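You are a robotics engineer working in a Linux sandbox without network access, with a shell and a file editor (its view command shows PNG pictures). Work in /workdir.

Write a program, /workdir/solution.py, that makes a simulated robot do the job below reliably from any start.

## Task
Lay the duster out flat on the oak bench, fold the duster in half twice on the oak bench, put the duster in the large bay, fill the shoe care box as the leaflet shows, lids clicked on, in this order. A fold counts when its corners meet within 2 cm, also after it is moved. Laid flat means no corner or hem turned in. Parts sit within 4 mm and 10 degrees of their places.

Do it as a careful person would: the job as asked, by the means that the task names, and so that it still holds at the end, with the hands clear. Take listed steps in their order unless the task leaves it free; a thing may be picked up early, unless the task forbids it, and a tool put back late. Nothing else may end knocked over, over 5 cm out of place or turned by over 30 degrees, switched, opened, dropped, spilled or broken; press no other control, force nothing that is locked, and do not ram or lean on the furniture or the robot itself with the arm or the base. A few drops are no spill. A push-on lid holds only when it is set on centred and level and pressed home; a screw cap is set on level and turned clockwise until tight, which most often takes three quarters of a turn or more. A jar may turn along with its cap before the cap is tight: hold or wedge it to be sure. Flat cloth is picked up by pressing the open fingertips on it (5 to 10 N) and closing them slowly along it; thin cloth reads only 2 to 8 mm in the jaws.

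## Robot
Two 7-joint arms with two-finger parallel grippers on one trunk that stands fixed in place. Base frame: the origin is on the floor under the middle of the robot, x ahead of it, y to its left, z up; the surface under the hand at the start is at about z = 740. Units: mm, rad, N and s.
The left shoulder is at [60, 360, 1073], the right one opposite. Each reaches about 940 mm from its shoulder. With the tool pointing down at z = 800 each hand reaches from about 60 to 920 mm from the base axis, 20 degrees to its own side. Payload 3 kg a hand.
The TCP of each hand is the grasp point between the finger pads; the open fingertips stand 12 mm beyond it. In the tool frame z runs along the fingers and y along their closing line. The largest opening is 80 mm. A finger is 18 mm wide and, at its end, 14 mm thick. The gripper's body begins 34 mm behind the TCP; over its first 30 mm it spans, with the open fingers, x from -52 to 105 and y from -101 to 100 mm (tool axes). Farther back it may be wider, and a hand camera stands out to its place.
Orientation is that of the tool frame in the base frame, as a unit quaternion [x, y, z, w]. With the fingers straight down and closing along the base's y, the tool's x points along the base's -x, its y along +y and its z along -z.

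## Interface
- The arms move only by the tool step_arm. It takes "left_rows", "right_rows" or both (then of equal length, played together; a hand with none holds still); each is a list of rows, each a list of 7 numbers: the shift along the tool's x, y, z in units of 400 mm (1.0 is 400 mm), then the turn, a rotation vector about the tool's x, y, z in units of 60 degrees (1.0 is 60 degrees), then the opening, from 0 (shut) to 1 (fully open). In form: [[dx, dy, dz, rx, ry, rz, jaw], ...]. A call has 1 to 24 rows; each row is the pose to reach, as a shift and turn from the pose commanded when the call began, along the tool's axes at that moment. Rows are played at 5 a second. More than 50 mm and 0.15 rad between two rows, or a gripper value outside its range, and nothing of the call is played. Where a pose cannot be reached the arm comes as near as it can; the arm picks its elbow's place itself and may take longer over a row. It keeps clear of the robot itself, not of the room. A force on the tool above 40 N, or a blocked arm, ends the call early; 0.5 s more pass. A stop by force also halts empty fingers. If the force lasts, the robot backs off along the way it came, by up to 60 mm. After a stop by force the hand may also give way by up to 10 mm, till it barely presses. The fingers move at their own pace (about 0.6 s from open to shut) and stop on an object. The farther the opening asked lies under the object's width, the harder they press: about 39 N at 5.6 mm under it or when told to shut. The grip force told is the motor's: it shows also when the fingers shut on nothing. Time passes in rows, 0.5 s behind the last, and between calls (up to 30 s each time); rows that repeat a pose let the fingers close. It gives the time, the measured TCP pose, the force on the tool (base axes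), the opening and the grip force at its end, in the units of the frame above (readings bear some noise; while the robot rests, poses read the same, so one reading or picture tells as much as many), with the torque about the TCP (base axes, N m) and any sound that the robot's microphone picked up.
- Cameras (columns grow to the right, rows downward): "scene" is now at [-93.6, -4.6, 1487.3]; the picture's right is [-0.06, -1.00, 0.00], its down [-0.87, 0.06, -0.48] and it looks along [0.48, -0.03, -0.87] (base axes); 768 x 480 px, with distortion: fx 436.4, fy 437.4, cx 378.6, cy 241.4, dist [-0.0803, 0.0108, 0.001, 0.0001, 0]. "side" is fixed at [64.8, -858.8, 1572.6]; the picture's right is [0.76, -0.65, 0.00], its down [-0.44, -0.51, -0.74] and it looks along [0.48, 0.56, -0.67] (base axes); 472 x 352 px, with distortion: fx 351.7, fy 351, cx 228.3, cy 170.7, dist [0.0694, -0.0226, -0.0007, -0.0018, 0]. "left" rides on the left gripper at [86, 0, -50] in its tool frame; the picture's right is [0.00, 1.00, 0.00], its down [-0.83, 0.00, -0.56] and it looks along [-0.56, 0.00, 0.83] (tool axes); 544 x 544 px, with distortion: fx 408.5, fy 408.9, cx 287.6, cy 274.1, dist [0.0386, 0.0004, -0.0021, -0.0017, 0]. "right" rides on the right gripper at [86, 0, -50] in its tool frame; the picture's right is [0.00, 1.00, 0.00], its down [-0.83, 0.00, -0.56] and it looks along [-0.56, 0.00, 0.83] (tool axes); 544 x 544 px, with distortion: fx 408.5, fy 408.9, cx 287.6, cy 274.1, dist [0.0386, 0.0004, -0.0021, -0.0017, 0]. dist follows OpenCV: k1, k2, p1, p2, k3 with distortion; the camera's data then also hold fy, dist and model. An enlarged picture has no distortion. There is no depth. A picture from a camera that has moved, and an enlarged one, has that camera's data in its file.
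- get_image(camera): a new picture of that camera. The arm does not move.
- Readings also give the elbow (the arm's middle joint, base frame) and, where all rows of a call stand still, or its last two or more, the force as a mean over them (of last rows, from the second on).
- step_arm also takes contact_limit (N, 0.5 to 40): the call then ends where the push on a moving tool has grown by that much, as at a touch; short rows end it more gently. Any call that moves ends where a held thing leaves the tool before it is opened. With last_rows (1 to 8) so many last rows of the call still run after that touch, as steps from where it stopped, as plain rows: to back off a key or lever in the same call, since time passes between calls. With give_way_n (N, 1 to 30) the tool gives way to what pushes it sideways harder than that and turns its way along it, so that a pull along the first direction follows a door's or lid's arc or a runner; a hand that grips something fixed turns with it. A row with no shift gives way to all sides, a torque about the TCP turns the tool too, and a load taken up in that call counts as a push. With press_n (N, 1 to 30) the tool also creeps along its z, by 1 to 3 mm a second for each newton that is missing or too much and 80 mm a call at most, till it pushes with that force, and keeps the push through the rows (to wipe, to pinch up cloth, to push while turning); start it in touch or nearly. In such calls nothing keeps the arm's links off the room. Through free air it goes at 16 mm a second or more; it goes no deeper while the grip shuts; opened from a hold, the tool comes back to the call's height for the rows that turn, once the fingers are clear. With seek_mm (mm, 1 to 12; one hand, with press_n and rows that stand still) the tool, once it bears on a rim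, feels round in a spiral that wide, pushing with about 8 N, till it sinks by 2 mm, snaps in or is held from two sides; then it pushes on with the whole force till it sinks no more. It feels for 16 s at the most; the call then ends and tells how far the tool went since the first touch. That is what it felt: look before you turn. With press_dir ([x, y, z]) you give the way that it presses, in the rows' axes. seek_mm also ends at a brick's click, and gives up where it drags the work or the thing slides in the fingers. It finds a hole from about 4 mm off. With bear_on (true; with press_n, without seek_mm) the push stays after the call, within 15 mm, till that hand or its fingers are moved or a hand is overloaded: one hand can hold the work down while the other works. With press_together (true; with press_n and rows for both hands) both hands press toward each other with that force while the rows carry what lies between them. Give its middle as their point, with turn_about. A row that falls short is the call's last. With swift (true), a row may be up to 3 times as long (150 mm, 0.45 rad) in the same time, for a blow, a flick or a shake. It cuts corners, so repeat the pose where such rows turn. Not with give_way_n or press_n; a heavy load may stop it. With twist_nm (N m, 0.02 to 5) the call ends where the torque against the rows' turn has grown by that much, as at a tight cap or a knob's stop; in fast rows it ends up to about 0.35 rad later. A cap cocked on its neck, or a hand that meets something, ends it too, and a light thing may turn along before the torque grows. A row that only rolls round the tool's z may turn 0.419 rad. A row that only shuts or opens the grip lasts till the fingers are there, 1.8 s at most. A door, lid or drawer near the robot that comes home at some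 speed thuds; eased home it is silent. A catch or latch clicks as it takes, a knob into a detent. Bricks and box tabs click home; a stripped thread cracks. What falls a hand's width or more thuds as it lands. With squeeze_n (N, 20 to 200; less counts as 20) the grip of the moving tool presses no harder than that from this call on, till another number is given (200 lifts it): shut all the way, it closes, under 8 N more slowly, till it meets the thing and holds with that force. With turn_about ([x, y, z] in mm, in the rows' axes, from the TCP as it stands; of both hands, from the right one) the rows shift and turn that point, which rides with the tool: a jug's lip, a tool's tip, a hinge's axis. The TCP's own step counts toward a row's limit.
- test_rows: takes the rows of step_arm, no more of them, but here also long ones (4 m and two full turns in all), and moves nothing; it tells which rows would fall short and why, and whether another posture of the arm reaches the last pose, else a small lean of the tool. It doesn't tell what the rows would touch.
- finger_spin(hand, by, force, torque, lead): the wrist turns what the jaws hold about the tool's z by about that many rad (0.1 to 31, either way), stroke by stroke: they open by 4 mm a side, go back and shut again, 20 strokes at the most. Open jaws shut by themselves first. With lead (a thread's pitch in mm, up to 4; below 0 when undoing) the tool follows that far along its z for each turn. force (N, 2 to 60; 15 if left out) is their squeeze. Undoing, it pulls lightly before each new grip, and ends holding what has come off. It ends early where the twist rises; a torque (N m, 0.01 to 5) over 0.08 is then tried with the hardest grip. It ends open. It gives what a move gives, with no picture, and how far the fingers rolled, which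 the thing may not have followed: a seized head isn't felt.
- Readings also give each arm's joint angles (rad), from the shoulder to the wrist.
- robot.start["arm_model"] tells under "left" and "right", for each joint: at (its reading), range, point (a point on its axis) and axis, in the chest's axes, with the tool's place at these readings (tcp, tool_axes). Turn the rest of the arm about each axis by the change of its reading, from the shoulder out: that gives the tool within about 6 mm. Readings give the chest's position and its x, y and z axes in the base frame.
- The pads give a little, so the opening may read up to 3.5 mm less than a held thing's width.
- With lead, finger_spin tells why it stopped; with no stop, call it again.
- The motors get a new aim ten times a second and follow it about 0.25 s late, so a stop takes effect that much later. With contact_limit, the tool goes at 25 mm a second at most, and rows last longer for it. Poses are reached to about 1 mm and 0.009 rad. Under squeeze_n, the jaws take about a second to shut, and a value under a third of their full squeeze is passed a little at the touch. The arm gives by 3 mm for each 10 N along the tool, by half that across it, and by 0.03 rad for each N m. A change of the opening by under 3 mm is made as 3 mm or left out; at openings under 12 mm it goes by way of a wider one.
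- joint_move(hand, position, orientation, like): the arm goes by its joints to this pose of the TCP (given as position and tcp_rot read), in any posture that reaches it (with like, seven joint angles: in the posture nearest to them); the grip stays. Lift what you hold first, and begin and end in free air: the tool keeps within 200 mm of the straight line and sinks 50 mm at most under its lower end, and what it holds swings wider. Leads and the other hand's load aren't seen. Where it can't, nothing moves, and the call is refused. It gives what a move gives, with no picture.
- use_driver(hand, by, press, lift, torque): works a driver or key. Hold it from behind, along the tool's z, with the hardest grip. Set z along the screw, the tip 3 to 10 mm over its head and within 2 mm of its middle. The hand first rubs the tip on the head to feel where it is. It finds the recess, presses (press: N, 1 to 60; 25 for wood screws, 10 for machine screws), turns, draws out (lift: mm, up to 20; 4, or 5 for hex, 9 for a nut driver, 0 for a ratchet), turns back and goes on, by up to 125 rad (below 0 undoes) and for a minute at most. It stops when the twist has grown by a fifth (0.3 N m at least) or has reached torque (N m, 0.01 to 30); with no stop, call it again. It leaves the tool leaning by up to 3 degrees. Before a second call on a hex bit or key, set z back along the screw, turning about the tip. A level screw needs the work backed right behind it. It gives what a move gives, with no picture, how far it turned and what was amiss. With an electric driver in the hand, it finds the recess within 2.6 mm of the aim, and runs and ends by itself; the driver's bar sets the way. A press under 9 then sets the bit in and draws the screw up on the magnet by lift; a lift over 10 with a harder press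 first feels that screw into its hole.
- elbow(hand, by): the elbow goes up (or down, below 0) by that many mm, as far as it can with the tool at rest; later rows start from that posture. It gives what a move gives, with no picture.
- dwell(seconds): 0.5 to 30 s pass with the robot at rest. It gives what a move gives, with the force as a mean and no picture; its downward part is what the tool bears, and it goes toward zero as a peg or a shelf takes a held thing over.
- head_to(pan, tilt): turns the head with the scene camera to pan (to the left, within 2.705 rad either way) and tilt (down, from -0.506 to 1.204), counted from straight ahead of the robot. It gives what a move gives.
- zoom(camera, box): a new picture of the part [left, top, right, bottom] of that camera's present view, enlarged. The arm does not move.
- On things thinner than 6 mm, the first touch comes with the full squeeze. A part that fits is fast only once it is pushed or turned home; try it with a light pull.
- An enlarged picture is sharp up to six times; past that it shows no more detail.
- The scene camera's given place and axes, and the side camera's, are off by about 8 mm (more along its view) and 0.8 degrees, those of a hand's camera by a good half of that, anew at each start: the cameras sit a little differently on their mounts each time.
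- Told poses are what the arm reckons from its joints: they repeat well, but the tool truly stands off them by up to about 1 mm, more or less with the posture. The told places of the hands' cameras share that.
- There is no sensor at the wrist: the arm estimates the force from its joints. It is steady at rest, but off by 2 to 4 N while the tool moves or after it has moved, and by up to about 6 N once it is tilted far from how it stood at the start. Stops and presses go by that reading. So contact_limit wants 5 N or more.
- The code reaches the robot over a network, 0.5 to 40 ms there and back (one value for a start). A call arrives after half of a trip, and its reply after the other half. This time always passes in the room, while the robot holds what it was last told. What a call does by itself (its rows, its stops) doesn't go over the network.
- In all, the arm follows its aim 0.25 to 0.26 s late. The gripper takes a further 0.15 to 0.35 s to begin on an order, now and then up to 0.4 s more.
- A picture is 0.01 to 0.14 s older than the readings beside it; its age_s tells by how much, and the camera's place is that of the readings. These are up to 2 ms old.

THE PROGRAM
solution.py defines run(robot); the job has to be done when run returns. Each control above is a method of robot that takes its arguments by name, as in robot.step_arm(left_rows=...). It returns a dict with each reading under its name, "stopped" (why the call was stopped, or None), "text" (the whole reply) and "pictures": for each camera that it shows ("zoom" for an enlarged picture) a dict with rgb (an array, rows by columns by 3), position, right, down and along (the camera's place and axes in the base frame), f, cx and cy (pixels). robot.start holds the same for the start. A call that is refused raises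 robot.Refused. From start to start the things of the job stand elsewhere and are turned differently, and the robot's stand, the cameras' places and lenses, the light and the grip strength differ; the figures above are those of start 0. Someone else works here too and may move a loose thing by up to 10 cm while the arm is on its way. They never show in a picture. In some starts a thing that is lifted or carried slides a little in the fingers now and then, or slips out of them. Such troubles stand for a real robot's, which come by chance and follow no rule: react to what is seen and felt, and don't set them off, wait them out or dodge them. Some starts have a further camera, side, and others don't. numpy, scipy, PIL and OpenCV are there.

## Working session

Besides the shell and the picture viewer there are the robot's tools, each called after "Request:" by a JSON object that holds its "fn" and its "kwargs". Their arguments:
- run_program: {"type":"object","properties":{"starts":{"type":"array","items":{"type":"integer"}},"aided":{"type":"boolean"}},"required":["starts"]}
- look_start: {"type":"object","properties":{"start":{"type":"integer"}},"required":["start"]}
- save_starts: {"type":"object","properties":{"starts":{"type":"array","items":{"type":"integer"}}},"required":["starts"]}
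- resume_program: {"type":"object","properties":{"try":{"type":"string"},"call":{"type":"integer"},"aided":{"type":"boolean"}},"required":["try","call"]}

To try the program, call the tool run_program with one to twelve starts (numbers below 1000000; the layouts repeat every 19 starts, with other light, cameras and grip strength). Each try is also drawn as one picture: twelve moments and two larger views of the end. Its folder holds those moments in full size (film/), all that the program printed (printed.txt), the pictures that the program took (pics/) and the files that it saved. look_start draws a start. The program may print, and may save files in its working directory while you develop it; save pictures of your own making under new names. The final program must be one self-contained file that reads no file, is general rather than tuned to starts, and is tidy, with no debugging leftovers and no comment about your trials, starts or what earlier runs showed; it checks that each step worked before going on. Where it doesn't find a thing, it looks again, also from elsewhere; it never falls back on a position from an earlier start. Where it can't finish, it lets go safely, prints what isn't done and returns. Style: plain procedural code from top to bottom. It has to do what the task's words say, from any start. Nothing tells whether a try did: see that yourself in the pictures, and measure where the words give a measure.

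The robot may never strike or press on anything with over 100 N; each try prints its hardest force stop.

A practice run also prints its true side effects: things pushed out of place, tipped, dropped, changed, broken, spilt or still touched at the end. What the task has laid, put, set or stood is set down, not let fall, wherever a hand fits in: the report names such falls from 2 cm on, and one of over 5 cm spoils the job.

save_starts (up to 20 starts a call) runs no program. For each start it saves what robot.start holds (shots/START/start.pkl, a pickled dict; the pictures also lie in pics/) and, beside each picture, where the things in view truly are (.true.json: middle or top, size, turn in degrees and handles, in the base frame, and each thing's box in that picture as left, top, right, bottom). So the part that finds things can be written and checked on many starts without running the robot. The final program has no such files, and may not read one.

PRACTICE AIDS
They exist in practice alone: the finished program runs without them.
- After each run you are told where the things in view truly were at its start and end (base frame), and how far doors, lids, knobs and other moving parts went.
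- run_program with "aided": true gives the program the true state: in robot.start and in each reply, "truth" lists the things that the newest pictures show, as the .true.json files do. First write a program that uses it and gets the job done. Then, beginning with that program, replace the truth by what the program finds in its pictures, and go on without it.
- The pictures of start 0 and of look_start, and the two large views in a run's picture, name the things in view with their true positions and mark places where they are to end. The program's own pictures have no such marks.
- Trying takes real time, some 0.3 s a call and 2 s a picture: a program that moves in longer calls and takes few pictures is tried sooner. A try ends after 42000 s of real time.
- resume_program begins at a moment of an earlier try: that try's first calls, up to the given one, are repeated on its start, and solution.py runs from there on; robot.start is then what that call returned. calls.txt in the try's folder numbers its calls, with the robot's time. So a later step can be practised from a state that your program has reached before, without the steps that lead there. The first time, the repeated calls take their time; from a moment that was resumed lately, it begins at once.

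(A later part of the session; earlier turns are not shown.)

View /workdir/tmp/m.png

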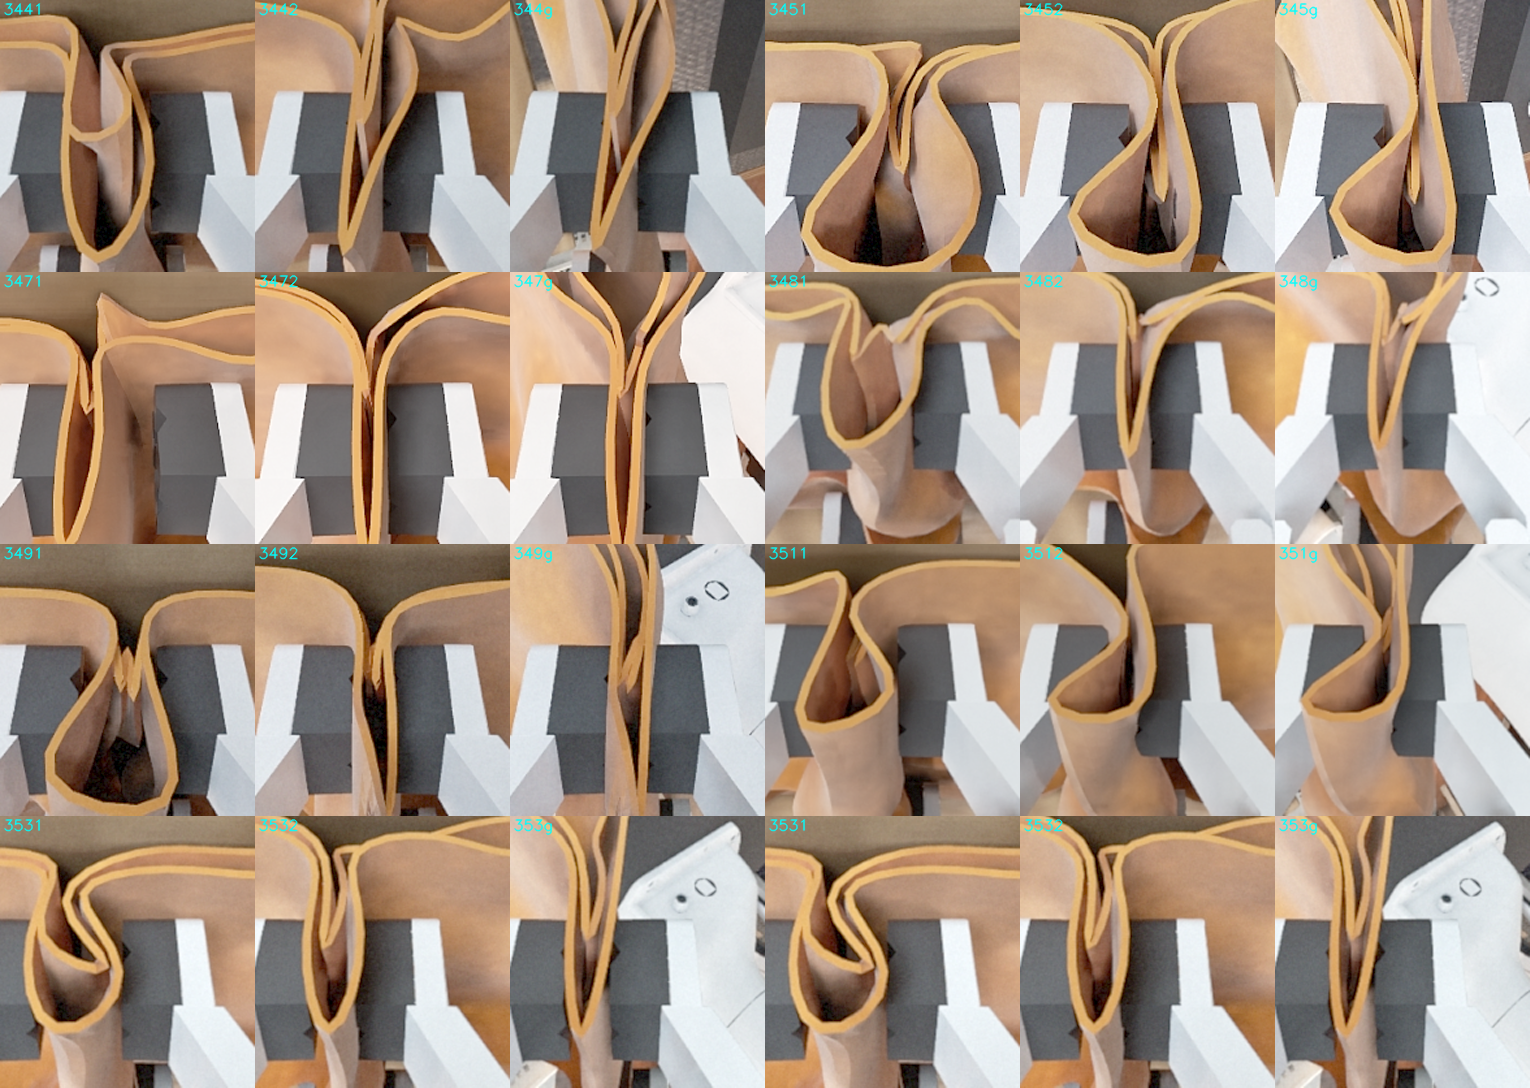

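```bash
cd /workdir && sed -n 1,75p runs/061_start357/log.txt | cut -c1-200 | grep -v TEXT | tail -42; cat src/b_see.py | sed -n 1,143p
```

```text
5|3 spot tin [74,74,71]
5|3 spot lid [78,77,76]
5|3 box [660.3,-273.7,740.0,-20.7] 0.64
23|21 mount [0.61,1.6,4.7] [-3.7,-1.1,0.37] 31 err 15.0
23|21 mount [0.62,1.4,4.7] [-3.8,-1.3,0.98] 29 err 14.1
23|21 mount [5.3,-1.3,5.9] [-6.7,-6.6,-2.2] 25 err 11.8
23|21 mount [5.0,-1.4,6.0] [-6.7,-6.2,-1.6] 25 err 10.2
25|33 untwisted left [-0.07,-0.27,0.02,2.3,0.01,1.1,-0.05]
25|33 mount [-6.6,-0.08,-23.1] [0.40,-0.31,4.9] 11 err 2.9
27|33 spot brush [60]
27|33 spot dauber [69,67]
27|33 found [664.5,-274.3,740.0,-21.7] [black,brown,cream] [black,cream] {('tin', 'cream'): [617.9, 370.0, 765.6, 0.0], ('tin', 'black'): [607.2, 296.1, 765.8, 0.0], ('tin', 'brown'): [628.8, 443.8, 7
31|43 corner tip [10.4,134.6,107.3,166.4] [2.0,132.4] [639.7,-66.4,767.0] true-est [c0[14,-11,-10]]
34|47 pinched [[left,[632.8,-59.2,757.3],2.2]]
40|54 corner tip [0.72,108.2,60.2,156.0] [1.5,108.3] [591.7,-88.0,742.0] true-est [c3[-2,1,-1]]
43|58 pinched [[right,[590.8,-69.2,754.2],2.4]]
46|66 span 239.7
56|82 OPEN 0.98 [[737,172,756],[452,211,741],[416,-83,748],[707,-102,741]] [[298,293,292,297],15,-6]
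56|82 OPEN 0.98 [[737,172,756],[452,211,741],[416,-83,748],[707,-102,741]] [[297,288,290,294],15,-6]
60|88 corner tip [2.5,133.2,81.7,-172.1] [2.7,131.5] [707.0,-101.0,742.0] true-est [c3[0,-1,-1]]
63|92 pinched [[left,[700.1,-93.5,753.8],2.2]]
71|101 corner tip [1.3,87.0,26.3,137.2] [1.9,92.3] [549.5,-113.8,759.1] true-est [c2[11,0,-13]]
73|104   miss right [0.84,0.18,26.6] 0.03
74|105 pinched [[right,[561.0,-98.5,782.6],0.00]]
80|114 corner tip [2.1,81.6,6.5,134.8] [1.4,92.5] [542.1,-104.8,762.7] true-est [c2[16,-1,-17]]
82|117   miss right [-0.95,0.34,26.8] 0.01
83|118 pinched [[right,[556.5,-94.2,782.6],0.00]]
89|127 corner tip [5.0,92.9,36.5,136.0] [2.9,99.7] [546.0,-96.6,760.4] true-est [c2[16,5,-13]]
91|129   miss right [-0.32,-0.39,26.9] 0.00
92|131 pinched [[right,[553.3,-79.8,782.2],0.00]]
95|139 untwisted right [-0.02,-0.27,-0.02,2.3,-0.01,1.1,-0.04]
99|142 corner tip [3.4,93.2,41.5,137.2] [2.0,97.0] [546.4,-94.2,758.9] true-est [c2[16,5,-13]]
101|144   miss right [0.00,-0.14,27.4] 0.01
102|146 pinched [[right,[551.0,-74.9,782.4],0.00]]
103|148   miss right [-0.12,-0.63,-99.0] 0.00
104|149   miss right [30.8,304.9,-297.1] 0.58
104|149 PRINT Stopped a hand ran into something
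104|149 END real 1093.7


# ---------------------------------------------------------------- pictures and edge models

def aligned(pic, mount):
    """A picture with its camera's place corrected by a shift and a turn along the camera's own axes."""
    axes = np.array([pic['right'], pic['down'], pic['along']], float).T
    return dict(pic, at=pic['position'] + axes @ mount[:3], axes=axes @ Rot.from_rotvec(mount[3:]).as_matrix())


def picture(camera):
    return aligned(now.robot.get_image(camera=camera)['pictures'][camera], now.mount[camera])


def close_up(centre, radius):
    """The head camera's enlarged view of a round patch of the bench."""
    height, width = now.view['rgb'].shape[:2]
    uv = project(now.view, np.vstack([ring(radius, BENCH + z, *centre[:2])[:, :3] for z in (0, 60)]))
    size = np.array([width, height])
    half = size * min(0.5, (np.ptp(uv, axis=0) / size).max() / 2)
    middle = np.clip((uv.min(0) + uv.max(0)) / 2, half, size - half)
    reply = now.robot.zoom(camera='scene', box=np.r_[middle - half, middle + half].tolist())
    return aligned(reply['pictures']['zoom'], now.mount['scene'])


def views(centre, radius):
    """Pictures of a patch of the bench: from the head, again with the free hands aside, then from one of them."""
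    yield close_up(centre, radius)
    free = [hand for hand in HANDS if now.jaw[hand] > 0]
    park(*free)
    yield close_up(centre, 1.4 * radius)
    hand = min(free, key=lambda hand: apart(SHOULDER[hand], centre))
    travel({hand: [(at(centre, BENCH + 330), facing(0, -25), None)]})
    yield picture(hand)


def project(pic, points):
    c = (np.asarray(points) - pic['at']) @ pic['axes']
    depth = np.maximum(c[..., 2], 1.0)
    x, y = np.clip(c[..., 0] / depth, -1.5, 1.5), np.clip(c[..., 1] / depth, -1.5, 1.5)
    if 'dist' in pic:
        k1, k2, p1, p2, k3 = pic['dist']
        r2 = x * x + y * y
        k = 1 + r2 * (k1 + r2 * (k2 + r2 * k3))
        x, y = x * k + 2 * p1 * x * y + p2 * (r2 + 2 * x * x), y * k + p1 * (r2 + 2 * y * y) + 2 * p2 * x * y
    return np.stack([pic['f'] * x + pic['cx'], pic.get('fy', pic['f']) * y + pic['cy']], -1)


def sample(image, uv):
    uv = np.asarray(uv, np.float32)
    flat = uv.reshape(-1, 2)
    values = cv2.remap(image, np.pad(flat, ((0, -len(flat) % 1024), (0, 0))).reshape(-1, 1024, 2), None,
                       cv2.INTER_LINEAR)
    return values.reshape(-1, *image.shape[2:])[:len(flat)].reshape(uv.shape[:-1] + image.shape[2:])


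def tones(rgb):
    """Brightness, redness and yellowness on a log scale."""
    red, green, blue = np.moveaxis(np.log(rgb.astype(np.float32) + 8), -1, 0)
    return np.stack([green, red - green, green - blue], -1)


def tones_at(pic, points):
    """The tones at points in the room, counted from those of the oak in the same picture."""
    if 'oak' not in pic:
        t = tones(pic['rgb'][::3, ::3]).reshape(-1, 3)
        oak = ((t > [4.2, 0.02, 0.08]) & (t < [5.5, 0.36, 0.42])).all(1)
        pic['oak'] = np.median(t[oak] if oak.any() else t, axis=0)
    return tones(sample(pic['rgb'], project(pic, points))) - pic['oak']


def plane(x0, x1, y0, y1, z, step):
    """Points of a level plane, in rows of equal x."""
    return np.stack(np.meshgrid(np.arange(x0, x1, step), np.arange(y0, y1, step), [z], indexing='ij'), -1)[:, :, 0]


def in_view(pic, points, margin=0):
    uv = project(pic, points)
    return ((uv >= margin) & (uv < np.array(pic['rgb'].shape[1::-1]) - 1 - margin)).all(-1)


def pixels_per_mm(pic, p):
    return pic['f'] / np.linalg.norm(np.asarray(p)[:3] - pic['at'])


def edge_field(pic, blur):
    """Squared colour gradients of a picture: their mean over all directions, and how they vary with it."""
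    blur = round(blur, 1)
    if blur not in pic:
        image = cv2.GaussianBlur(np.log(pic['rgb'].astype(np.float32) + 25), (0, 0), blur)
        gx, gy = (cv2.Sobel(image, -1, i, 1 - i, ksize=1) * blur for i in (1, 0))
        pic[blur] = np.dstack([v.mean(2) / 2 for v in (gx * gx + gy * gy, gx * gx - gy * gy, 2 * gx * gy)])
    return pic[blur]


def ring(radius, z, x=0.0, y=0.0, n=32):
    """A model's round edge: rows of a point and the edge's direction there."""
    a = np.arange(n) * 2 * np.pi / n
    return np.stack([x + radius * np.cos(a), y + radius * np.sin(a), z + 0 * a, -np.sin(a), np.cos(a), 0 * a], 1)


def stroke(p, q, n):
    """A model's straight edge."""
    p, way = np.array(p, float), np.subtract(q, p)
    return np.array([[*(p + way * (i + 0.5) / n), *(way / np.linalg.norm(way))] for i in range(n)])


def frame(x0, x1, y0, y1, z, n):
    corners = [(x0, y0, z), (x1, y0, z), (x1, y1, z), (x0, y1, z)]
    return np.vstack([stroke(corners[i - 1], corners[i], n) for i in range(4)])


def edge_strength(pic, model, poses, blur):
    """The picture's gradient across and along the model's edges, at each point and for each pose."""
    points = placed(model[:, :3], poses)
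    uv = project(pic, points)
    tu, tv = np.moveaxis(project(pic, points + placed(model[:, 3:], poses, 0)) - uv, -1, 0)
    mean, straight, slanted = np.moveaxis(sample(edge_field(pic, blur), uv), -1, 0)
    along = (straight * (tu * tu - tv * tv) + 2 * slanted * tu * tv) / (tu * tu + tv * tv + 1e-9)
    return np.sqrt(np.maximum(mean - along, 0)), np.sqrt(np.maximum(mean + along, 0))


def agreement(pic, model, poses, blur):
    """For each pose, about the share of the model's edges that the picture shows."""
    flat = np.reshape(poses, (-1, 4))
    scores = []
    for some in np.array_split(flat, len(flat) * len(model) // 100000 + 1):
        across, along = edge_strength(pic, model, some, blur)
        scores.append(((across - along) / (across + along + 0.03)).mean(-1))
    return np.concatenate(scores).reshape(np.shape(poses)[:-1])


def fit(pic, model, pose, reach):
    """The model's best pose within reach of a guess, and its agreement."""
    k = pixels_per_mm(pic, pose)
    steps = np.array([1, 1, 1.5, 57 / np.hypot(model[:, 0], model[:, 1]).max()]) * max(1.0, 1 / k)
    poses = grid(pose, reach, steps).reshape(-1, 4)
    pose = poses[agreement(pic, model, poses, max(1.0, 0.6 * k)).argmax()]
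    for _ in range(4):
        poses = grid(pose, steps * np.sign(reach), steps / 2).reshape(-1, 4)
        pose = poses[np.sqrt(edge_strength(pic, model, poses, max(1.0, 0.3 * k))[0]).mean(-1).argmax()]
        steps = steps / 2
    return pose, float(agreement(pic, model, pose, max(1.0, 0.4 * k)))
```

```bash
cd /workdir && cat src/c_find.py
```

```text
# ---------------------------------------------------------------- the things

# The box in its own frame: x runs from the large bay to the trough, z counts from the bench.
WELLS = np.array([[72, y, 16] for y in (66, 0, -66)], float)
HOLES = np.array([[134, y, 36] for y in (83, -83)], float)
TROUGH = np.array([134, 0, 8], float)
BAY = np.array([-62, 0, 8], float)
TRAY_FLOOR = 5
BOX_RIM = frame(-160, 160, -105, 105, 36, 40)
WELL = ring(26.6, 0)
HOLE = np.vstack([ring(16.8, 0), ring(7.4, 0)])

# A part's pose is that of the middle of its top. The fingers open to 'jaw', reach 'depth' down from the top and
# shut on 'width'. 'carried' and 'seated' are the top's height over the bench on its way and in the box.
# A part looks the same after a turn by 'period'. A fallen dauber's pose is that of its head, facing from its stem.
PARTS = {
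    'tin': SimpleNamespace(height=21, width=51, jaw=63, depth=10, carried=67, seated=29, period=0,
                           edges=np.vstack([ring(23.3, 0), ring(25.1, 0)])),
    'lid': SimpleNamespace(height=10, width=55, jaw=67, depth=8, carried=64, seated=31.5, period=0,
                           edges=np.vstack([ring(18.3, 0), ring(21, 0), ring(27.3, 0)])),
    'brush': SimpleNamespace(height=37, width=38, jaw=52, depth=13, carried=83, seated=45, period=180, edges=np.vstack(
        [stroke((-53, y, -3), (53, y, -3), 20) for y in (-18.5, 18.5)]
        + [stroke((x, -13, -3), (x, 13, -3), 12) for x in (-59, 59)])),
    'dauber': SimpleNamespace(height=90, width=26, jaw=42, depth=22, carried=136, seated=98, period=0, edges=np.vstack(
        [ring(13.2, 0)] + [stroke((0, y, -2), (0, y, -10), 4) for y in (-13.3, 13.3)]
        + [stroke((0, y, -21), (0, y, -28), 4) for y in (-13.1, 13.1)]
        + [stroke((0, y, -44), (0, y, -60), 8) for y in (-6.8, 6.8)])),
    'fallen dauber': SimpleNamespace(height=26, width=26, jaw=42, depth=20, carried=72, period=360, edges=np.vstack(
        [stroke((8, y, -13), (-19, y, -14), 8) for y in (-13.4, 13.4)]
        + [stroke((-26, y, -15), (-77, y, -19), 12) for y in (-7.2, 7.2)]
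        + [stroke((x, -6, -0.7), (x, 6, -0.7), 4) for x in (10, -9)])),
}


def from_box(points):
    """Points in the box's own frame."""
    return placed(np.reshape(points, (-1, 3)) - now.box[:3], [0, 0, 0, -now.box[3]]).reshape(np.shape(points))


def home(name):
    """The pose in the box that a part of a kind and a colour is to have."""
    kind, colour = name
    place = TROUGH if kind == 'brush' else (now.holes if kind == 'dauber' else now.wells)[colour]
    return np.r_[placed(at(place, PARTS[kind].seated), now.box)[0], now.box[3] + 90]


def box_marks():
    """The round edges that the box shows as it is filled by now, each with its place in the box."""
    wells = {tuple(p[:2]): (WELL, p) for p in WELLS}
    for kind, colour in now.stowed:
        if kind in ('tin', 'lid'):
            p = now.wells[colour]
            wells[tuple(p[:2])] = (PARTS[kind].edges, at(p, PARTS[kind].seated))
    return list(wells.values()) + [(HOLE, p) for p in HOLES]


def box_edges():
    return np.vstack([model + [*p, 0, 0, 0] for model, p in box_marks()])


def floor_at(p):
    """How high above the bench a part at this place stands."""
    if (np.abs(from_box(p[:3]))[:2] < [160, 105]).all():
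        return WELLS[0, 2]
    return TRAY_FLOOR * (cv2.pointPolygonTest(now.tray[:, :2].astype(np.float32), (float(p[0]), float(p[1])), False) > 0)


def at_height(pic, pose, z):
    """The pose at another height that looks the same from the camera."""
    return np.r_[pose[:3] + (pose[:3] - pic['at']) * (z - pose[2]) / (pose[2] - pic['at'][2]), pose[3]]


def brush_likeness(pic, poses):
    """How much the picture shows a wooden back over black bristles at each pose."""
    back = tones_at(pic, placed(plane(-48, 49, -8, 9, 0, 16).reshape(-1, 3), poses))
    sides = frame(-50, 50, -13, 13, -29, 5)
    points = placed(sides[:, :3], poses)
    shown = np.maximum((placed(np.cross(sides[:, 3:], UP), poses, 0) * (pic['at'] - points)).sum(-1), 0) ** 2
    black = (shown * (tones_at(pic, points)[..., 0] < -1.2)).sum(-1) / (shown.sum(-1) + 1e-6)
    return black * ((back[..., 0] > -0.9) & (back[..., 1] > -0.08)).mean(-1)


def fallen_likeness(pic, poses):
    """How much the picture shows a black or cream head on a wooden stem at each pose."""
    head = tones_at(pic, placed(plane(-4, 7, -6, 7, -1, 4).reshape(-1, 3), poses))
    stem = tones_at(pic, placed(stroke((-24, 0, -8), (-76, 0, -12), 8)[:, :3], poses))
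    return (head[..., 1] + 0.5 * head[..., 2] < -0.13).mean(-1) * (stem[..., 1] + 0.5 * stem[..., 2] > -0.05).mean(-1)


def spot(pic, kind, centre, reach, floor):
    """Likely poses of a kind of part that stands on a floor near a place, best first, with their agreement."""
    part, k = PARTS[kind], pixels_per_mm(pic, centre)
    step = 3.0 if part.period else 2.0
    poses = grid([*centre[:2], BENCH + floor + part.height, 0], [reach, reach, 0, part.period / 2], [step, step, 1, 6])[:, :, 0]
    if kind == 'dauber':
        poses[..., 3] = np.degrees(np.arctan2(poses[..., 1] - pic['at'][1], poses[..., 0] - pic['at'][0]))
    scores = agreement(pic, part.edges[::2], poses, max(1.0, 0.45 * step * k))
    if part.period:
        likely = scores >= np.partition(scores.ravel(), -20000)[-20000]
        scores[likely] *= (brush_likeness if kind == 'brush' else fallen_likeness)(pic, poses[likely])
        scores[~likely] = 0
    best = np.argwhere(scores == ndimage.maximum_filter(scores, (5, 5, 5)))
    fits = [fit(pic, part.edges, poses[tuple(i)], (2, 2, 0, min(4, part.period)))
            for i in sorted(best, key=lambda i: -scores[tuple(i)])[:12] if scores[tuple(i)] >= 0.6 * scores.max()]
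    found = []
    for pose, score in sorted(fits, key=lambda f: -f[1]):
        if kind == 'tin' and fit(pic, PARTS['lid'].edges, at_height(pic, pose, pose[2] - 11), (6, 6, 0, 0))[1] > score:
            continue
        if all(apart(pose, other) > 0.8 * part.width for other, _ in found):
            found.append((pose, score))
    return found


def spot_box(pic, centre, reach):
    """The box's pose, from its three wells and two holes, and its agreement."""
    blur = max(1.0, pixels_per_mm(pic, centre))
    places = grid([*centre[:2], BENCH, 0], [reach, reach, 0, 0], [2, 2, 1, 1])[:, :, 0, 0]
    maps = [(agreement(pic, model[::len(model) // 32], places + [0, 0, p[2], 0], blur).astype(np.float32), p)
            for model, p in box_marks()]
    best = (-np.inf, None)
    for yaw in range(-180, 180, 2):
        total = 0
        for scores, p in maps:
            dx, dy, _ = placed(p - WELLS[1], [0, 0, 0, yaw])[0] / 2
            total = total + cv2.warpAffine(scores, np.float32([[1, 0, -dy], [0, 1, -dx]]), scores.shape[::-1])
        if total.max() > best[0]:
            best = (total.max(), np.r_[places.reshape(-1, 4)[total.argmax(), :3] - WELLS[1, 0] * unit(yaw), yaw])
    return fit(pic, box_edges(), best[1], (5, 5, 0, 2))


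def find_box():
    """Notes anew where the box stands, unless that is where it stood."""
    for pic in views(now.box, 260):
        box, score = fit(pic, box_edges(), now.box, (4, 4, 0, 2))
        if score < 0.5:
            note_keep('b', pic)
            box, score = max((box, score), spot_box(pic, now.box, 220), key=lambda found: found[1])
        if score < 0.55 or apart(box, now.box) > 2: note('box?', box - now.box, score)
        if score > 0.35:
            now.box = box if apart(box, now.box) > 3 or abs(box[3] - now.box[3]) > 1.5 else now.box
            return
    raise Stuck('the box is not in sight')


def shade(pic, pose, radius):
    """The tones of a round patch of a thing's top."""
    return np.median(tones_at(pic, placed(np.vstack([ring(radius, 0), ring(radius / 2, 0)])[:, :3], pose)), axis=0)


def colour_names(shades):
    """Names for two or three things of one kind, of which one is black, one cream and the third brown."""
    order = list(range(len(shades)))
    names = {order.pop(int(np.argmax([s[1] for s in shades]))): 'brown'} if len(shades) == 3 else {}
    names.update(zip(sorted(order, key=lambda i: shades[i][0]), ('black', 'cream')))
    return [names[i] for i in range(len(shades))]


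def colour_of(pic, kind, pose):
    bright, red, yellow = shade(pic, pose, 0.3 * PARTS[kind].width)
    return 'brown' if kind == 'brush' or red + 0.5 * yellow > -0.13 else 'cream' if bright > 0.22 else 'black'


def largest_patch(mask):
    labels, count = ndimage.label(mask)
    return labels == 1 + np.bincount(labels.ravel(), minlength=count + 2)[1:].argmax()


def find_tray():
    """Points along the rim of the green tray."""
    points = plane(300, 950, -50, 750, BENCH + 10, 2)
    bright, red, yellow = np.moveaxis(ndimage.median_filter(tones_at(now.view, points), (3, 3, 1)), -1, 0)
    green = largest_patch(ndimage.binary_opening((red < -0.15) & (yellow - red > 0.08) & (bright > -1.2)))
    if green.sum() < 4000:
        raise Stuck('the tray is not in sight')
    (x, y), (a, b), yaw = cv2.minAreaRect(points[green][:, :2].astype(np.float32))
    return placed(frame(2 - a / 2, a / 2 - 2, 2 - b / 2, b / 2 - 2, 12, 50)[:, :3], [x, y, BENCH, yaw])


def find_edge():
    """How far ahead the bench begins: where the oak ends on the way from the tray to the robot."""
    points = plane(120, now.tray[:, 0].mean(), -220, 160, BENCH, 2)
    bright, red, yellow = np.moveaxis(tones_at(now.view, points), -1, 0)
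    oak = ((bright > -0.45) & (red > -0.1) & (yellow > -0.2)).mean(1)
    rise = np.convolve(oak, np.r_[np.ones(5), -np.ones(5)] / 5, 'valid')
    edges = np.flatnonzero((rise > 0.5) & (rise == ndimage.maximum_filter1d(rise, 11)))
    if not len(edges):
        raise Stuck("the bench's edge is not in sight")
    return points[edges[-1] + 5, 0, 0]


def find_leaflet():
    """The front of the white leaflet's foot, half way along it."""
    points = plane(now.edge + 280, now.edge + 700, -560, 460, BENCH, 2)
    bright, red, yellow = np.moveaxis(ndimage.median_filter(tones_at(now.view, points), (3, 3, 1)), -1, 0)
    white = (bright > -0.7) & (red + yellow < -0.2) & (yellow - red < 0.04)
    white = largest_patch(ndimage.binary_opening(ndimage.binary_closing(white, iterations=2), iterations=3))
    columns = np.flatnonzero(white.sum(0) > 10)
    if len(columns) < 100:
        raise Stuck('the leaflet is not in sight')
    foot = points[white.argmax(0)[columns], columns]
    return np.array([np.percentile(foot[:, 0], 10) - 2, foot[:, 1].mean(), BENCH])


def solve_mount(pics, marks, seen, loose):
    """The camera's mount, and the marks' places (trusted to 'loose' mm), that best explain where they were seen."""
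    def misses(x):
        moved = marks + x[6:].reshape(-1, 3)
        cameras = [aligned(pic, x[:6]) for pic in pics]
        errors = [(project(cameras[i], moved[j]) - uv) / pixels_per_mm(cameras[i], moved[j]) for i, j, uv in seen]
        return np.r_[np.ravel(errors) / 0.2, x[:3] / 8, x[3:6] / 0.015, (moved - marks).ravel() / np.tile([loose, loose, 0.3], len(marks))]

    scale = np.r_[1, 1, 1, 0.003, 0.003, 0.003, np.ones(marks.size)]
    result = least_squares(misses, np.zeros(6 + marks.size), loss='soft_l1', x_scale=scale)
    note('mount', result.x[:3], np.degrees(result.x[3:6]) * 10, len(seen), 'err', 20 * np.abs(result.fun[:2 * len(seen)]).mean())
    return result.x[:6], marks + result.x[6:].reshape(-1, 3)


def sightings(pics, marks, models, reach):
    """(picture, mark, pixel) for each round mark that a picture shows near where it is expected."""
    seen = []
    for i, pic in enumerate(pics):
        for j, (mark, model) in enumerate(zip(marks, models)):
            if in_view(pic, model[:, :3] + mark).mean() > 0.8:
                pose, score = fit(pic, model, np.r_[mark, 0], (reach, reach, 0, 0))
                if score > 0.5:
                    seen.append((i, j, project(pic, pose[:3])))
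    return seen


def calibrate(hand, pics, marks, models):
    """Sets a hand camera's mount from its views of round marks, and gives the marks' true places."""
    shifts = grid([0, 0, 0, 0], [50, 50, 0, 0], [2, 2, 1, 1]).reshape(-1, 4)
    whole = np.vstack([model[::2] + [*mark, 0, 0, 0] for mark, model in zip(marks, models)])
    marks = marks + shifts[agreement(pics[0], whole, shifts, 2.0).argmax(), :3]
    for reach in (16, 2):
        seen = sightings([aligned(pic, now.mount[hand]) for pic in pics], marks, models, reach)
        if len({i for i, _, _ in seen}) < 3 or len(seen) < 10:
            raise Stuck('the %s camera does not show enough to be calibrated' % hand)
        now.mount[hand], marks = solve_mount(pics, marks, seen, 10)
    return marks


def find_parts(pic, kind, count, centre):
    found = spot(pic, kind, centre, 190, TRAY_FLOOR)
    note('spot', kind, [int(100 * s) for _, s in found[:count + 1]])
    if len(found) < count or found[count - 1][1] < 0.35:
        raise Stuck('not every %s is in sight' % kind)
    return [pose for pose, _ in found[:count]]


def look_at_bench():
    """Notes anew where the tray, the leaflet and the box stand."""
    now.view = picture('scene')
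    now.tray, now.leaflet = find_tray(), find_leaflet()
    find_box()


def find_part(name):
    """Looks all round the place where a part was last; a dauber may be found standing or fallen."""
    colour, last = name[1], now.parts.pop(name)
    kinds = ('dauber', 'fallen dauber') if 'dauber' in name[0] else name[:1]
    for pic in views(last, 210):
        found = [(score, kind, pose) for kind in kinds for pose, score in spot(pic, kind, last, 150, floor_at(last))
                 if score > (0.3 if kind == 'fallen dauber' else 0.47) and colour_of(pic, kind, pose) == colour]
        note('search', name, last, found, [truth(kind, pose) for _, kind, pose in found[:1]])
        note_keep('p', dict(pic, last=last, colour=colour))
        if found:
            _, kind, pose = max(found, key=lambda one: one[0])
            now.parts[kind, colour] = at_height(pic, pose, BENCH + floor_at(pose) + PARTS[kind].height)
            return
    raise Stuck('the %s %s is not in sight' % name[::-1])


def look_around():
    """Notes anew where everything stands that someone may have moved."""
    park(*HANDS)
    look_at_bench()
    pic = close_up(now.tray.mean(0), 200)
    for name, pose in list(now.parts.items()):
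        pose, score = fit(pic, PARTS[name[0]].edges, pose, (2, 2, 0, 0))
        if score < 0.47 or colour_of(pic, name[0], pose) != name[1]:
            note('doubt', name, score, shade(pic, pose, 10))
            find_part(name)


def survey(pan, tilt):
    """Calibrates the three cameras on the tins, the lids and the box, and notes where everything stands."""
    park(*HANDS)
    now.reading = now.robot.head_to(pan=pan, tilt=tilt)
    now.view = picture('scene')
    centre = find_tray().mean(0)
    views = [close_up(centre, 200), close_up([600, -370], 300)]
    rounds = find_parts(views[0], 'tin', 3, centre) + find_parts(views[0], 'lid', 3, centre)
    box, score = spot_box(views[1], [650, -370, BENCH], 260)
    note('box', box, score)
    if score < 0.35:
        raise Stuck('the box is not in sight')
    marks = {'left': np.array(rounds)[:, :3], 'right': placed(np.vstack([WELLS, HOLES]), box)}
    models = {'left': [PARTS['tin'].edges] * 3 + [PARTS['lid'].edges] * 3, 'right': [WELL] * 3 + [HOLE] * 2}
    rough = np.vstack([marks[hand] for hand in HANDS])

    # Turning each hand about its own upright axis, at two heights, shows where that axis lies in its pictures.
    pics = {hand: [] for hand in HANDS}
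    for height, heading in ((270, 0), (270, -75), (145, -75), (145, 0), (145, 75), (270, 75)):
        over = {'left': marks['left'].mean(0), 'right': marks['right'][1]}
        travel({hand: [(at(over[hand], BENCH + height), facing(heading), 80)] for hand in HANDS})
        for hand in HANDS:
            pics[hand].append(picture(hand))
    for hand in HANDS:
        marks[hand] = calibrate(hand, pics[hand], marks[hand], models[hand])
    park(*HANDS)
    seen = [(int(j >= 6), j, project(views[int(j >= 6)], mark)) for j, mark in enumerate(rough)]
    seen[6:] = [(1, 6 + j, uv) for _, j, uv in sightings(views[1:], rough[6:], models['right'], 2)]
    now.mount['scene'], _ = solve_mount(views, np.vstack([marks[hand] for hand in HANDS]), seen, 0.7)

    now.view = picture('scene')
    now.tray = find_tray()
    now.edge = find_edge()
    now.leaflet = find_leaflet()
    now.duster = np.array([now.edge + 200, now.leaflet[1], BENCH])
    shades = {hand: [] for hand in HANDS}
    for hand in HANDS:
        for j, mark in enumerate(marks[hand]):
            looks = [aligned(pic, now.mount[hand]) for pic in pics[hand][:2] + pics[hand][-1:]]
            shades[hand].append(min((shade(pic, np.r_[mark, 0], 14) for pic in looks if in_view(pic, mark, 30)),
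                                    key=lambda s: s[0]))
    yaw = bearing(marks['right'][3] - marks['right'][4]) - 90
    now.box = np.r_[at(marks['right'].mean(0) - placed(np.vstack([WELLS, HOLES]), [0, 0, 0, yaw]).mean(0), BENCH), yaw]
    now.wells = dict(zip(colour_names(shades['right'][:3]), WELLS))
    now.holes = dict(zip(colour_names(shades['right'][3:]), HOLES))
    now.parts = {}
    for kind, some in (('tin', slice(0, 3)), ('lid', slice(3, 6))):
        for colour, mark in zip(colour_names(shades['left'][some]), marks['left'][some]):
            now.parts[kind, colour] = np.r_[mark, 0]
    view = close_up(now.tray.mean(0), 200)
    now.parts['brush', 'brown'] = find_parts(view, 'brush', 1, now.tray.mean(0))[0]
    daubers = find_parts(view, 'dauber', 2, now.tray.mean(0))
    for colour, pose in zip(colour_names([shade(view, pose, 9) for pose in daubers]), daubers):
        now.parts['dauber', colour] = pose
    note('found', now.box, list(now.wells), list(now.holes), {k: v.round(1).tolist() for k, v in now.parts.items()})
```

```bash
cd /workdir && for d in runs/05[2-9]_start* runs/06*_start*; do grep -h " mount " $d/log.txt | awk -v d=$d '{e[NR]=$NF; n[NR]=$(NF-2)} END {printf "%s %s/%s %s/%s %s/%s\n", substr(d,6), e[2], n[2], e[4], n[4], e[5], n[5]}'; done | awk '{split($2,a,"/"); split($3,b,"/"); split($4,c,"/"); if (a[1]>4.5||b[1]>4.5||c[1]>4.5||a[2]<26||b[2]<22) print; s+=a[1]; t+=b[1]; n++} END {print n, s/n, t/n}'; cat src/f_run.py; ls runs/061_start357/pics | head -30
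```

```text
052_start190 9.3/31 11.0/23 1.7/11
052_start191 27.1/31 17.8/27 2.7/11
052_start192 17.9/30 21.7/24 1.7/11
052_start193 13.6/31 11.0/25 1.7/11
052_start194 17.4/30 28.1/25 1.7/11
052_start195 11.0/30 12.2/28 1.7/11
052_start196 23.0/29 43.6/26 2.6/11
052_start197 9.7/30 15.2/25 1.7/11
052_start199 15.7/29 16.0/26 2.4/11
052_start201 13.5/25 8.3/26 1.7/11
052_start202 11.7/30 9.9/25 1.7/11
052_start205 12.6/30 13.3/25 2.2/11
053_start209 15.3/31 23.0/28 2.7/11
053_start210 10.6/24 17.5/24 3.0/11
053_start211 13.3/29 11.8/26 2.3/11
053_start212 15.1/31 7.0/25 2.0/11
053_start213 12.5/29 14.7/29 2.8/11
053_start214 14.2/30 13.9/28 2.3/11
053_start215 15.1/29 11.2/25 0.86/11
053_start216 9.6/32 8.4/26 2.9/11
053_start218 27.1/32 35.3/27 2.7/11
053_start220 17.2/31 17.7/27 4.0/11
053_start221 8.4/31 13.5/26 1.8/11
053_start224 9.7/29 8.4/26 2.3/11
054_start228 24.2/29 50.0/26 2.1/11
054_start230 13.8/29 18.4/27 2.3/11
054_start234 8.2/30 9.2/25 1.5/11
054_start239 18.1/30 25.8/27 2.8/11
054_start240 9.2/30 9.5/25 3.6/11
054_start243 23.9/27 15.7/27 2.4/11
055_start247 11.2/31 12.5/25 2.6/11
055_start248 11.9/30 17.8/26 3.9/11
055_start249 6.8/24 11.3/26 2.8/11
055_start250 35.6/29 29.3/25 2.8/11
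055_start251 25.2/29 11.8/25 2.6/11
055_start252 15.8/30 24.6/26 2.4/11
055_start253 7.7/30 11.4/26 1.5/11
055_start254 33.5/24 31.0/25 2.8/11
055_start256 15.7/32 23.4/26 1.5/11
055_start258 9.0/29 16.3/27 2.5/11
055_start259 12.3/30 8.5/26 1.5/11
055_start262 10.9/26 11.6/23 2.4/11
056_start266 17.4/29 10.0/27 2.5/11
056_start267 14.2/32 13.4/26 2.5/11
056_start268 19.8/30 10.9/25 2.3/11
056_start269 11.6/30 13.2/25 2.7/11
056_start270 12.3/30 12.9/24 3.2/11
056_start271 22.1/30 10.5/29 4.2/11
056_start272 11.3/29 9.9/27 2.2/11
056_start273 12.1/29 12.8/24 2.7/11
056_start275 24.9/31 43.3/27 1.5/11
056_start277 12.3/30 13.4/26 3.7/11
056_start278 8.6/31 10.5/25 2.7/11
056_start281 22.1/28 15.2/25 2.4/11
057_start0 / / /
058_start285 7.6/24 9.9/26 2.3/11
058_start286 20.1/29 13.7/26 1.5/11
058_start287 9.2/29 12.7/26 1.8/11
058_start288 32.3/29 18.2/26 3.0/11
058_start289 10.7/30 9.6/25 1.5/11
058_start290 9.1/30 12.3/24 1.3/11
058_start291 13.0/30 9.1/25 1.8/11
058_start292 8.5/32 12.7/27 2.4/11
058_start294 17.1/32 21.2/27 2.5/11
058_start296 8.8/30 12.5/25 1.9/11
058_start297 10.4/31 9.1/25 2.5/11
058_start300 14.6/29 5.9/25 2.6/11
059_start304 21.2/31 26.6/26 2.6/11
059_start305 11.8/30 9.6/25 2.2/11
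059_start306 16.3/31 15.9/27 2.1/11
059_start307 15.7/30 15.4/24 3.3/11
059_start308 19.6/29 20.1/25 3.4/11
059_start309 19.6/24 11.2/25 2.0/11
059_start310 20.0/24 8.9/26 2.3/11
059_start311 18.2/29 17.2/25 1.6/11
059_start313 13.9/30 14.4/24 2.3/11
059_start315 29.2/32 25.8/25 3.1/11
059_start316 10.5/30 10.9/25 1.5/11
059_start319 27.0/27 22.1/24 1.8/11
060_start323 12.8/30 10.5/29 2.3/11
060_start324 10.8/30 9.7/24 2.8/11
060_start325 7.8/24 12.1/26 2.0/11
060_start326 10.9/32 15.9/25 2.4/11
060_start327 16.7/30 15.5/24 2.7/11
060_start328 12.0/30 10.2/24 1.6/11
060_start329 9.6/31 6.9/24 2.6/11
060_start330 14.1/29 11.6/27 3.7/11
060_start332 17.8/30 9.5/26 2.1/11
060_start334 18.2/31 6.2/25 1.7/11
060_start335 9.5/30 13.4/25 1.3/11
060_start338 7.6/24 16.1/27 2.9/11
061_start342 22.9/32 18.7/25 2.3/11
061_start343 14.1/29 12.4/28 2.3/11
061_start344 14.1/29 13.0/26 2.0/11
061_start345 17.3/31 15.5/25 2.8/11
061_start346 11.1/29 11.2/29 2.9/11
061_start347 14.7/30 7.1/27 2.4/11
061_start348 22.2/31 33.8/28 2.0/11
061_start349 24.7/30 12.3/26 2.7/11
061_start351 10.6/29 10.3/27 1.8/11
061_start353 17.2/30 43.0/27 2.6/11
061_start354 24.0/29 14.5/27 1.8/11
061_start357 14.1/29 10.2/25 2.9/11
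103 15.2573 15.4291


# ---------------------------------------------------------------- the job

def get_bearings():
    for pan, tilt in ((0.0, 0.9), (0.08, 0.85), (-0.08, 0.95)):
        now.mount = {camera: np.zeros(6) for camera in (*HANDS, 'scene')}
        try:
            return survey(pan, tilt)
        except Stuck as trouble:
            note('survey', trouble)
            last = trouble
    raise last


def stand_clear():
    """Lowers what a hand still holds till it bears on something, lets go and takes the hands away."""
    for hand in HANDS:
        if now.jaw[hand] == 0 and opening(hand) > 0.6:
            move(hand, at(position(hand), BENCH + 25), step=5, contact_limit=6)
        stay([hand], 3, min(80, opening(hand) + 16))
    for hand in HANDS:
        move(hand, at(position(hand), max(position(hand)[2], BENCH + 200)))
        move(hand, [520, 380 * SIDE[hand], BENCH + 340], facing(0))


def run(robot):
    now.robot, now.reading, now.stowed, now.sideways = robot, robot.start, [], []
    now.turn, now.jaw = {hand: rotation(hand) for hand in HANDS}, {hand: opening(hand) for hand in HANDS}
    names = [(kind, colour) for kind in ('tin', 'lid') for colour in COLOURS]
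    names += [('brush', 'brown'), ('dauber', 'cream'), ('dauber', 'black')]
    left_to_do = ['laying the duster flat', 'folding it', 'putting it in the bay'] + ['the %s %s' % name[::-1] for name in names]
    try:
        get_bearings()
        note('edge', now.edge, now.leaflet, work_place(), 'VARIANT', variant()); note_save()
        flat = spread_duster()
        left_to_do.pop(0); note_save()
        packet = fold_twice(flat)
        left_to_do.pop(0); note_save()
        stow_duster(packet)
        left_to_do.pop(0); note_save()
        for name in names:
            note('=====', name)
            fill(name)
            left_to_do.pop(0); note_save()
        left_to_do += ['the %s %s' % name[::-1] for name in out_of_place()]
        left_to_do += [] if duster_in_bay() else ['putting the duster in the bay']
    except (Stuck, robot.Refused) as trouble:
        print('Stopped:', trouble)
    stand_clear()
    print('Not done: ' + ', '.join(left_to_do) if left_to_do else 'All done.')
000_left.json
000_left.png
000_right.json
000_right.png
000_scene.json
000_scene.png
000_side.json
000_side.png
003_scene.json
003_scene.png
004_zoom.json
004_zoom.png
005_zoom.json
005_zoom.png
008_left.json
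008_left.png
009_right.json
009_right.png
011_left.json
011_left.png
012_right.json
012_right.png
014_left.json
014_left.png
015_right.json
015_right.png
018_left.json
018_left.png
019_right.json
019_right.png
```

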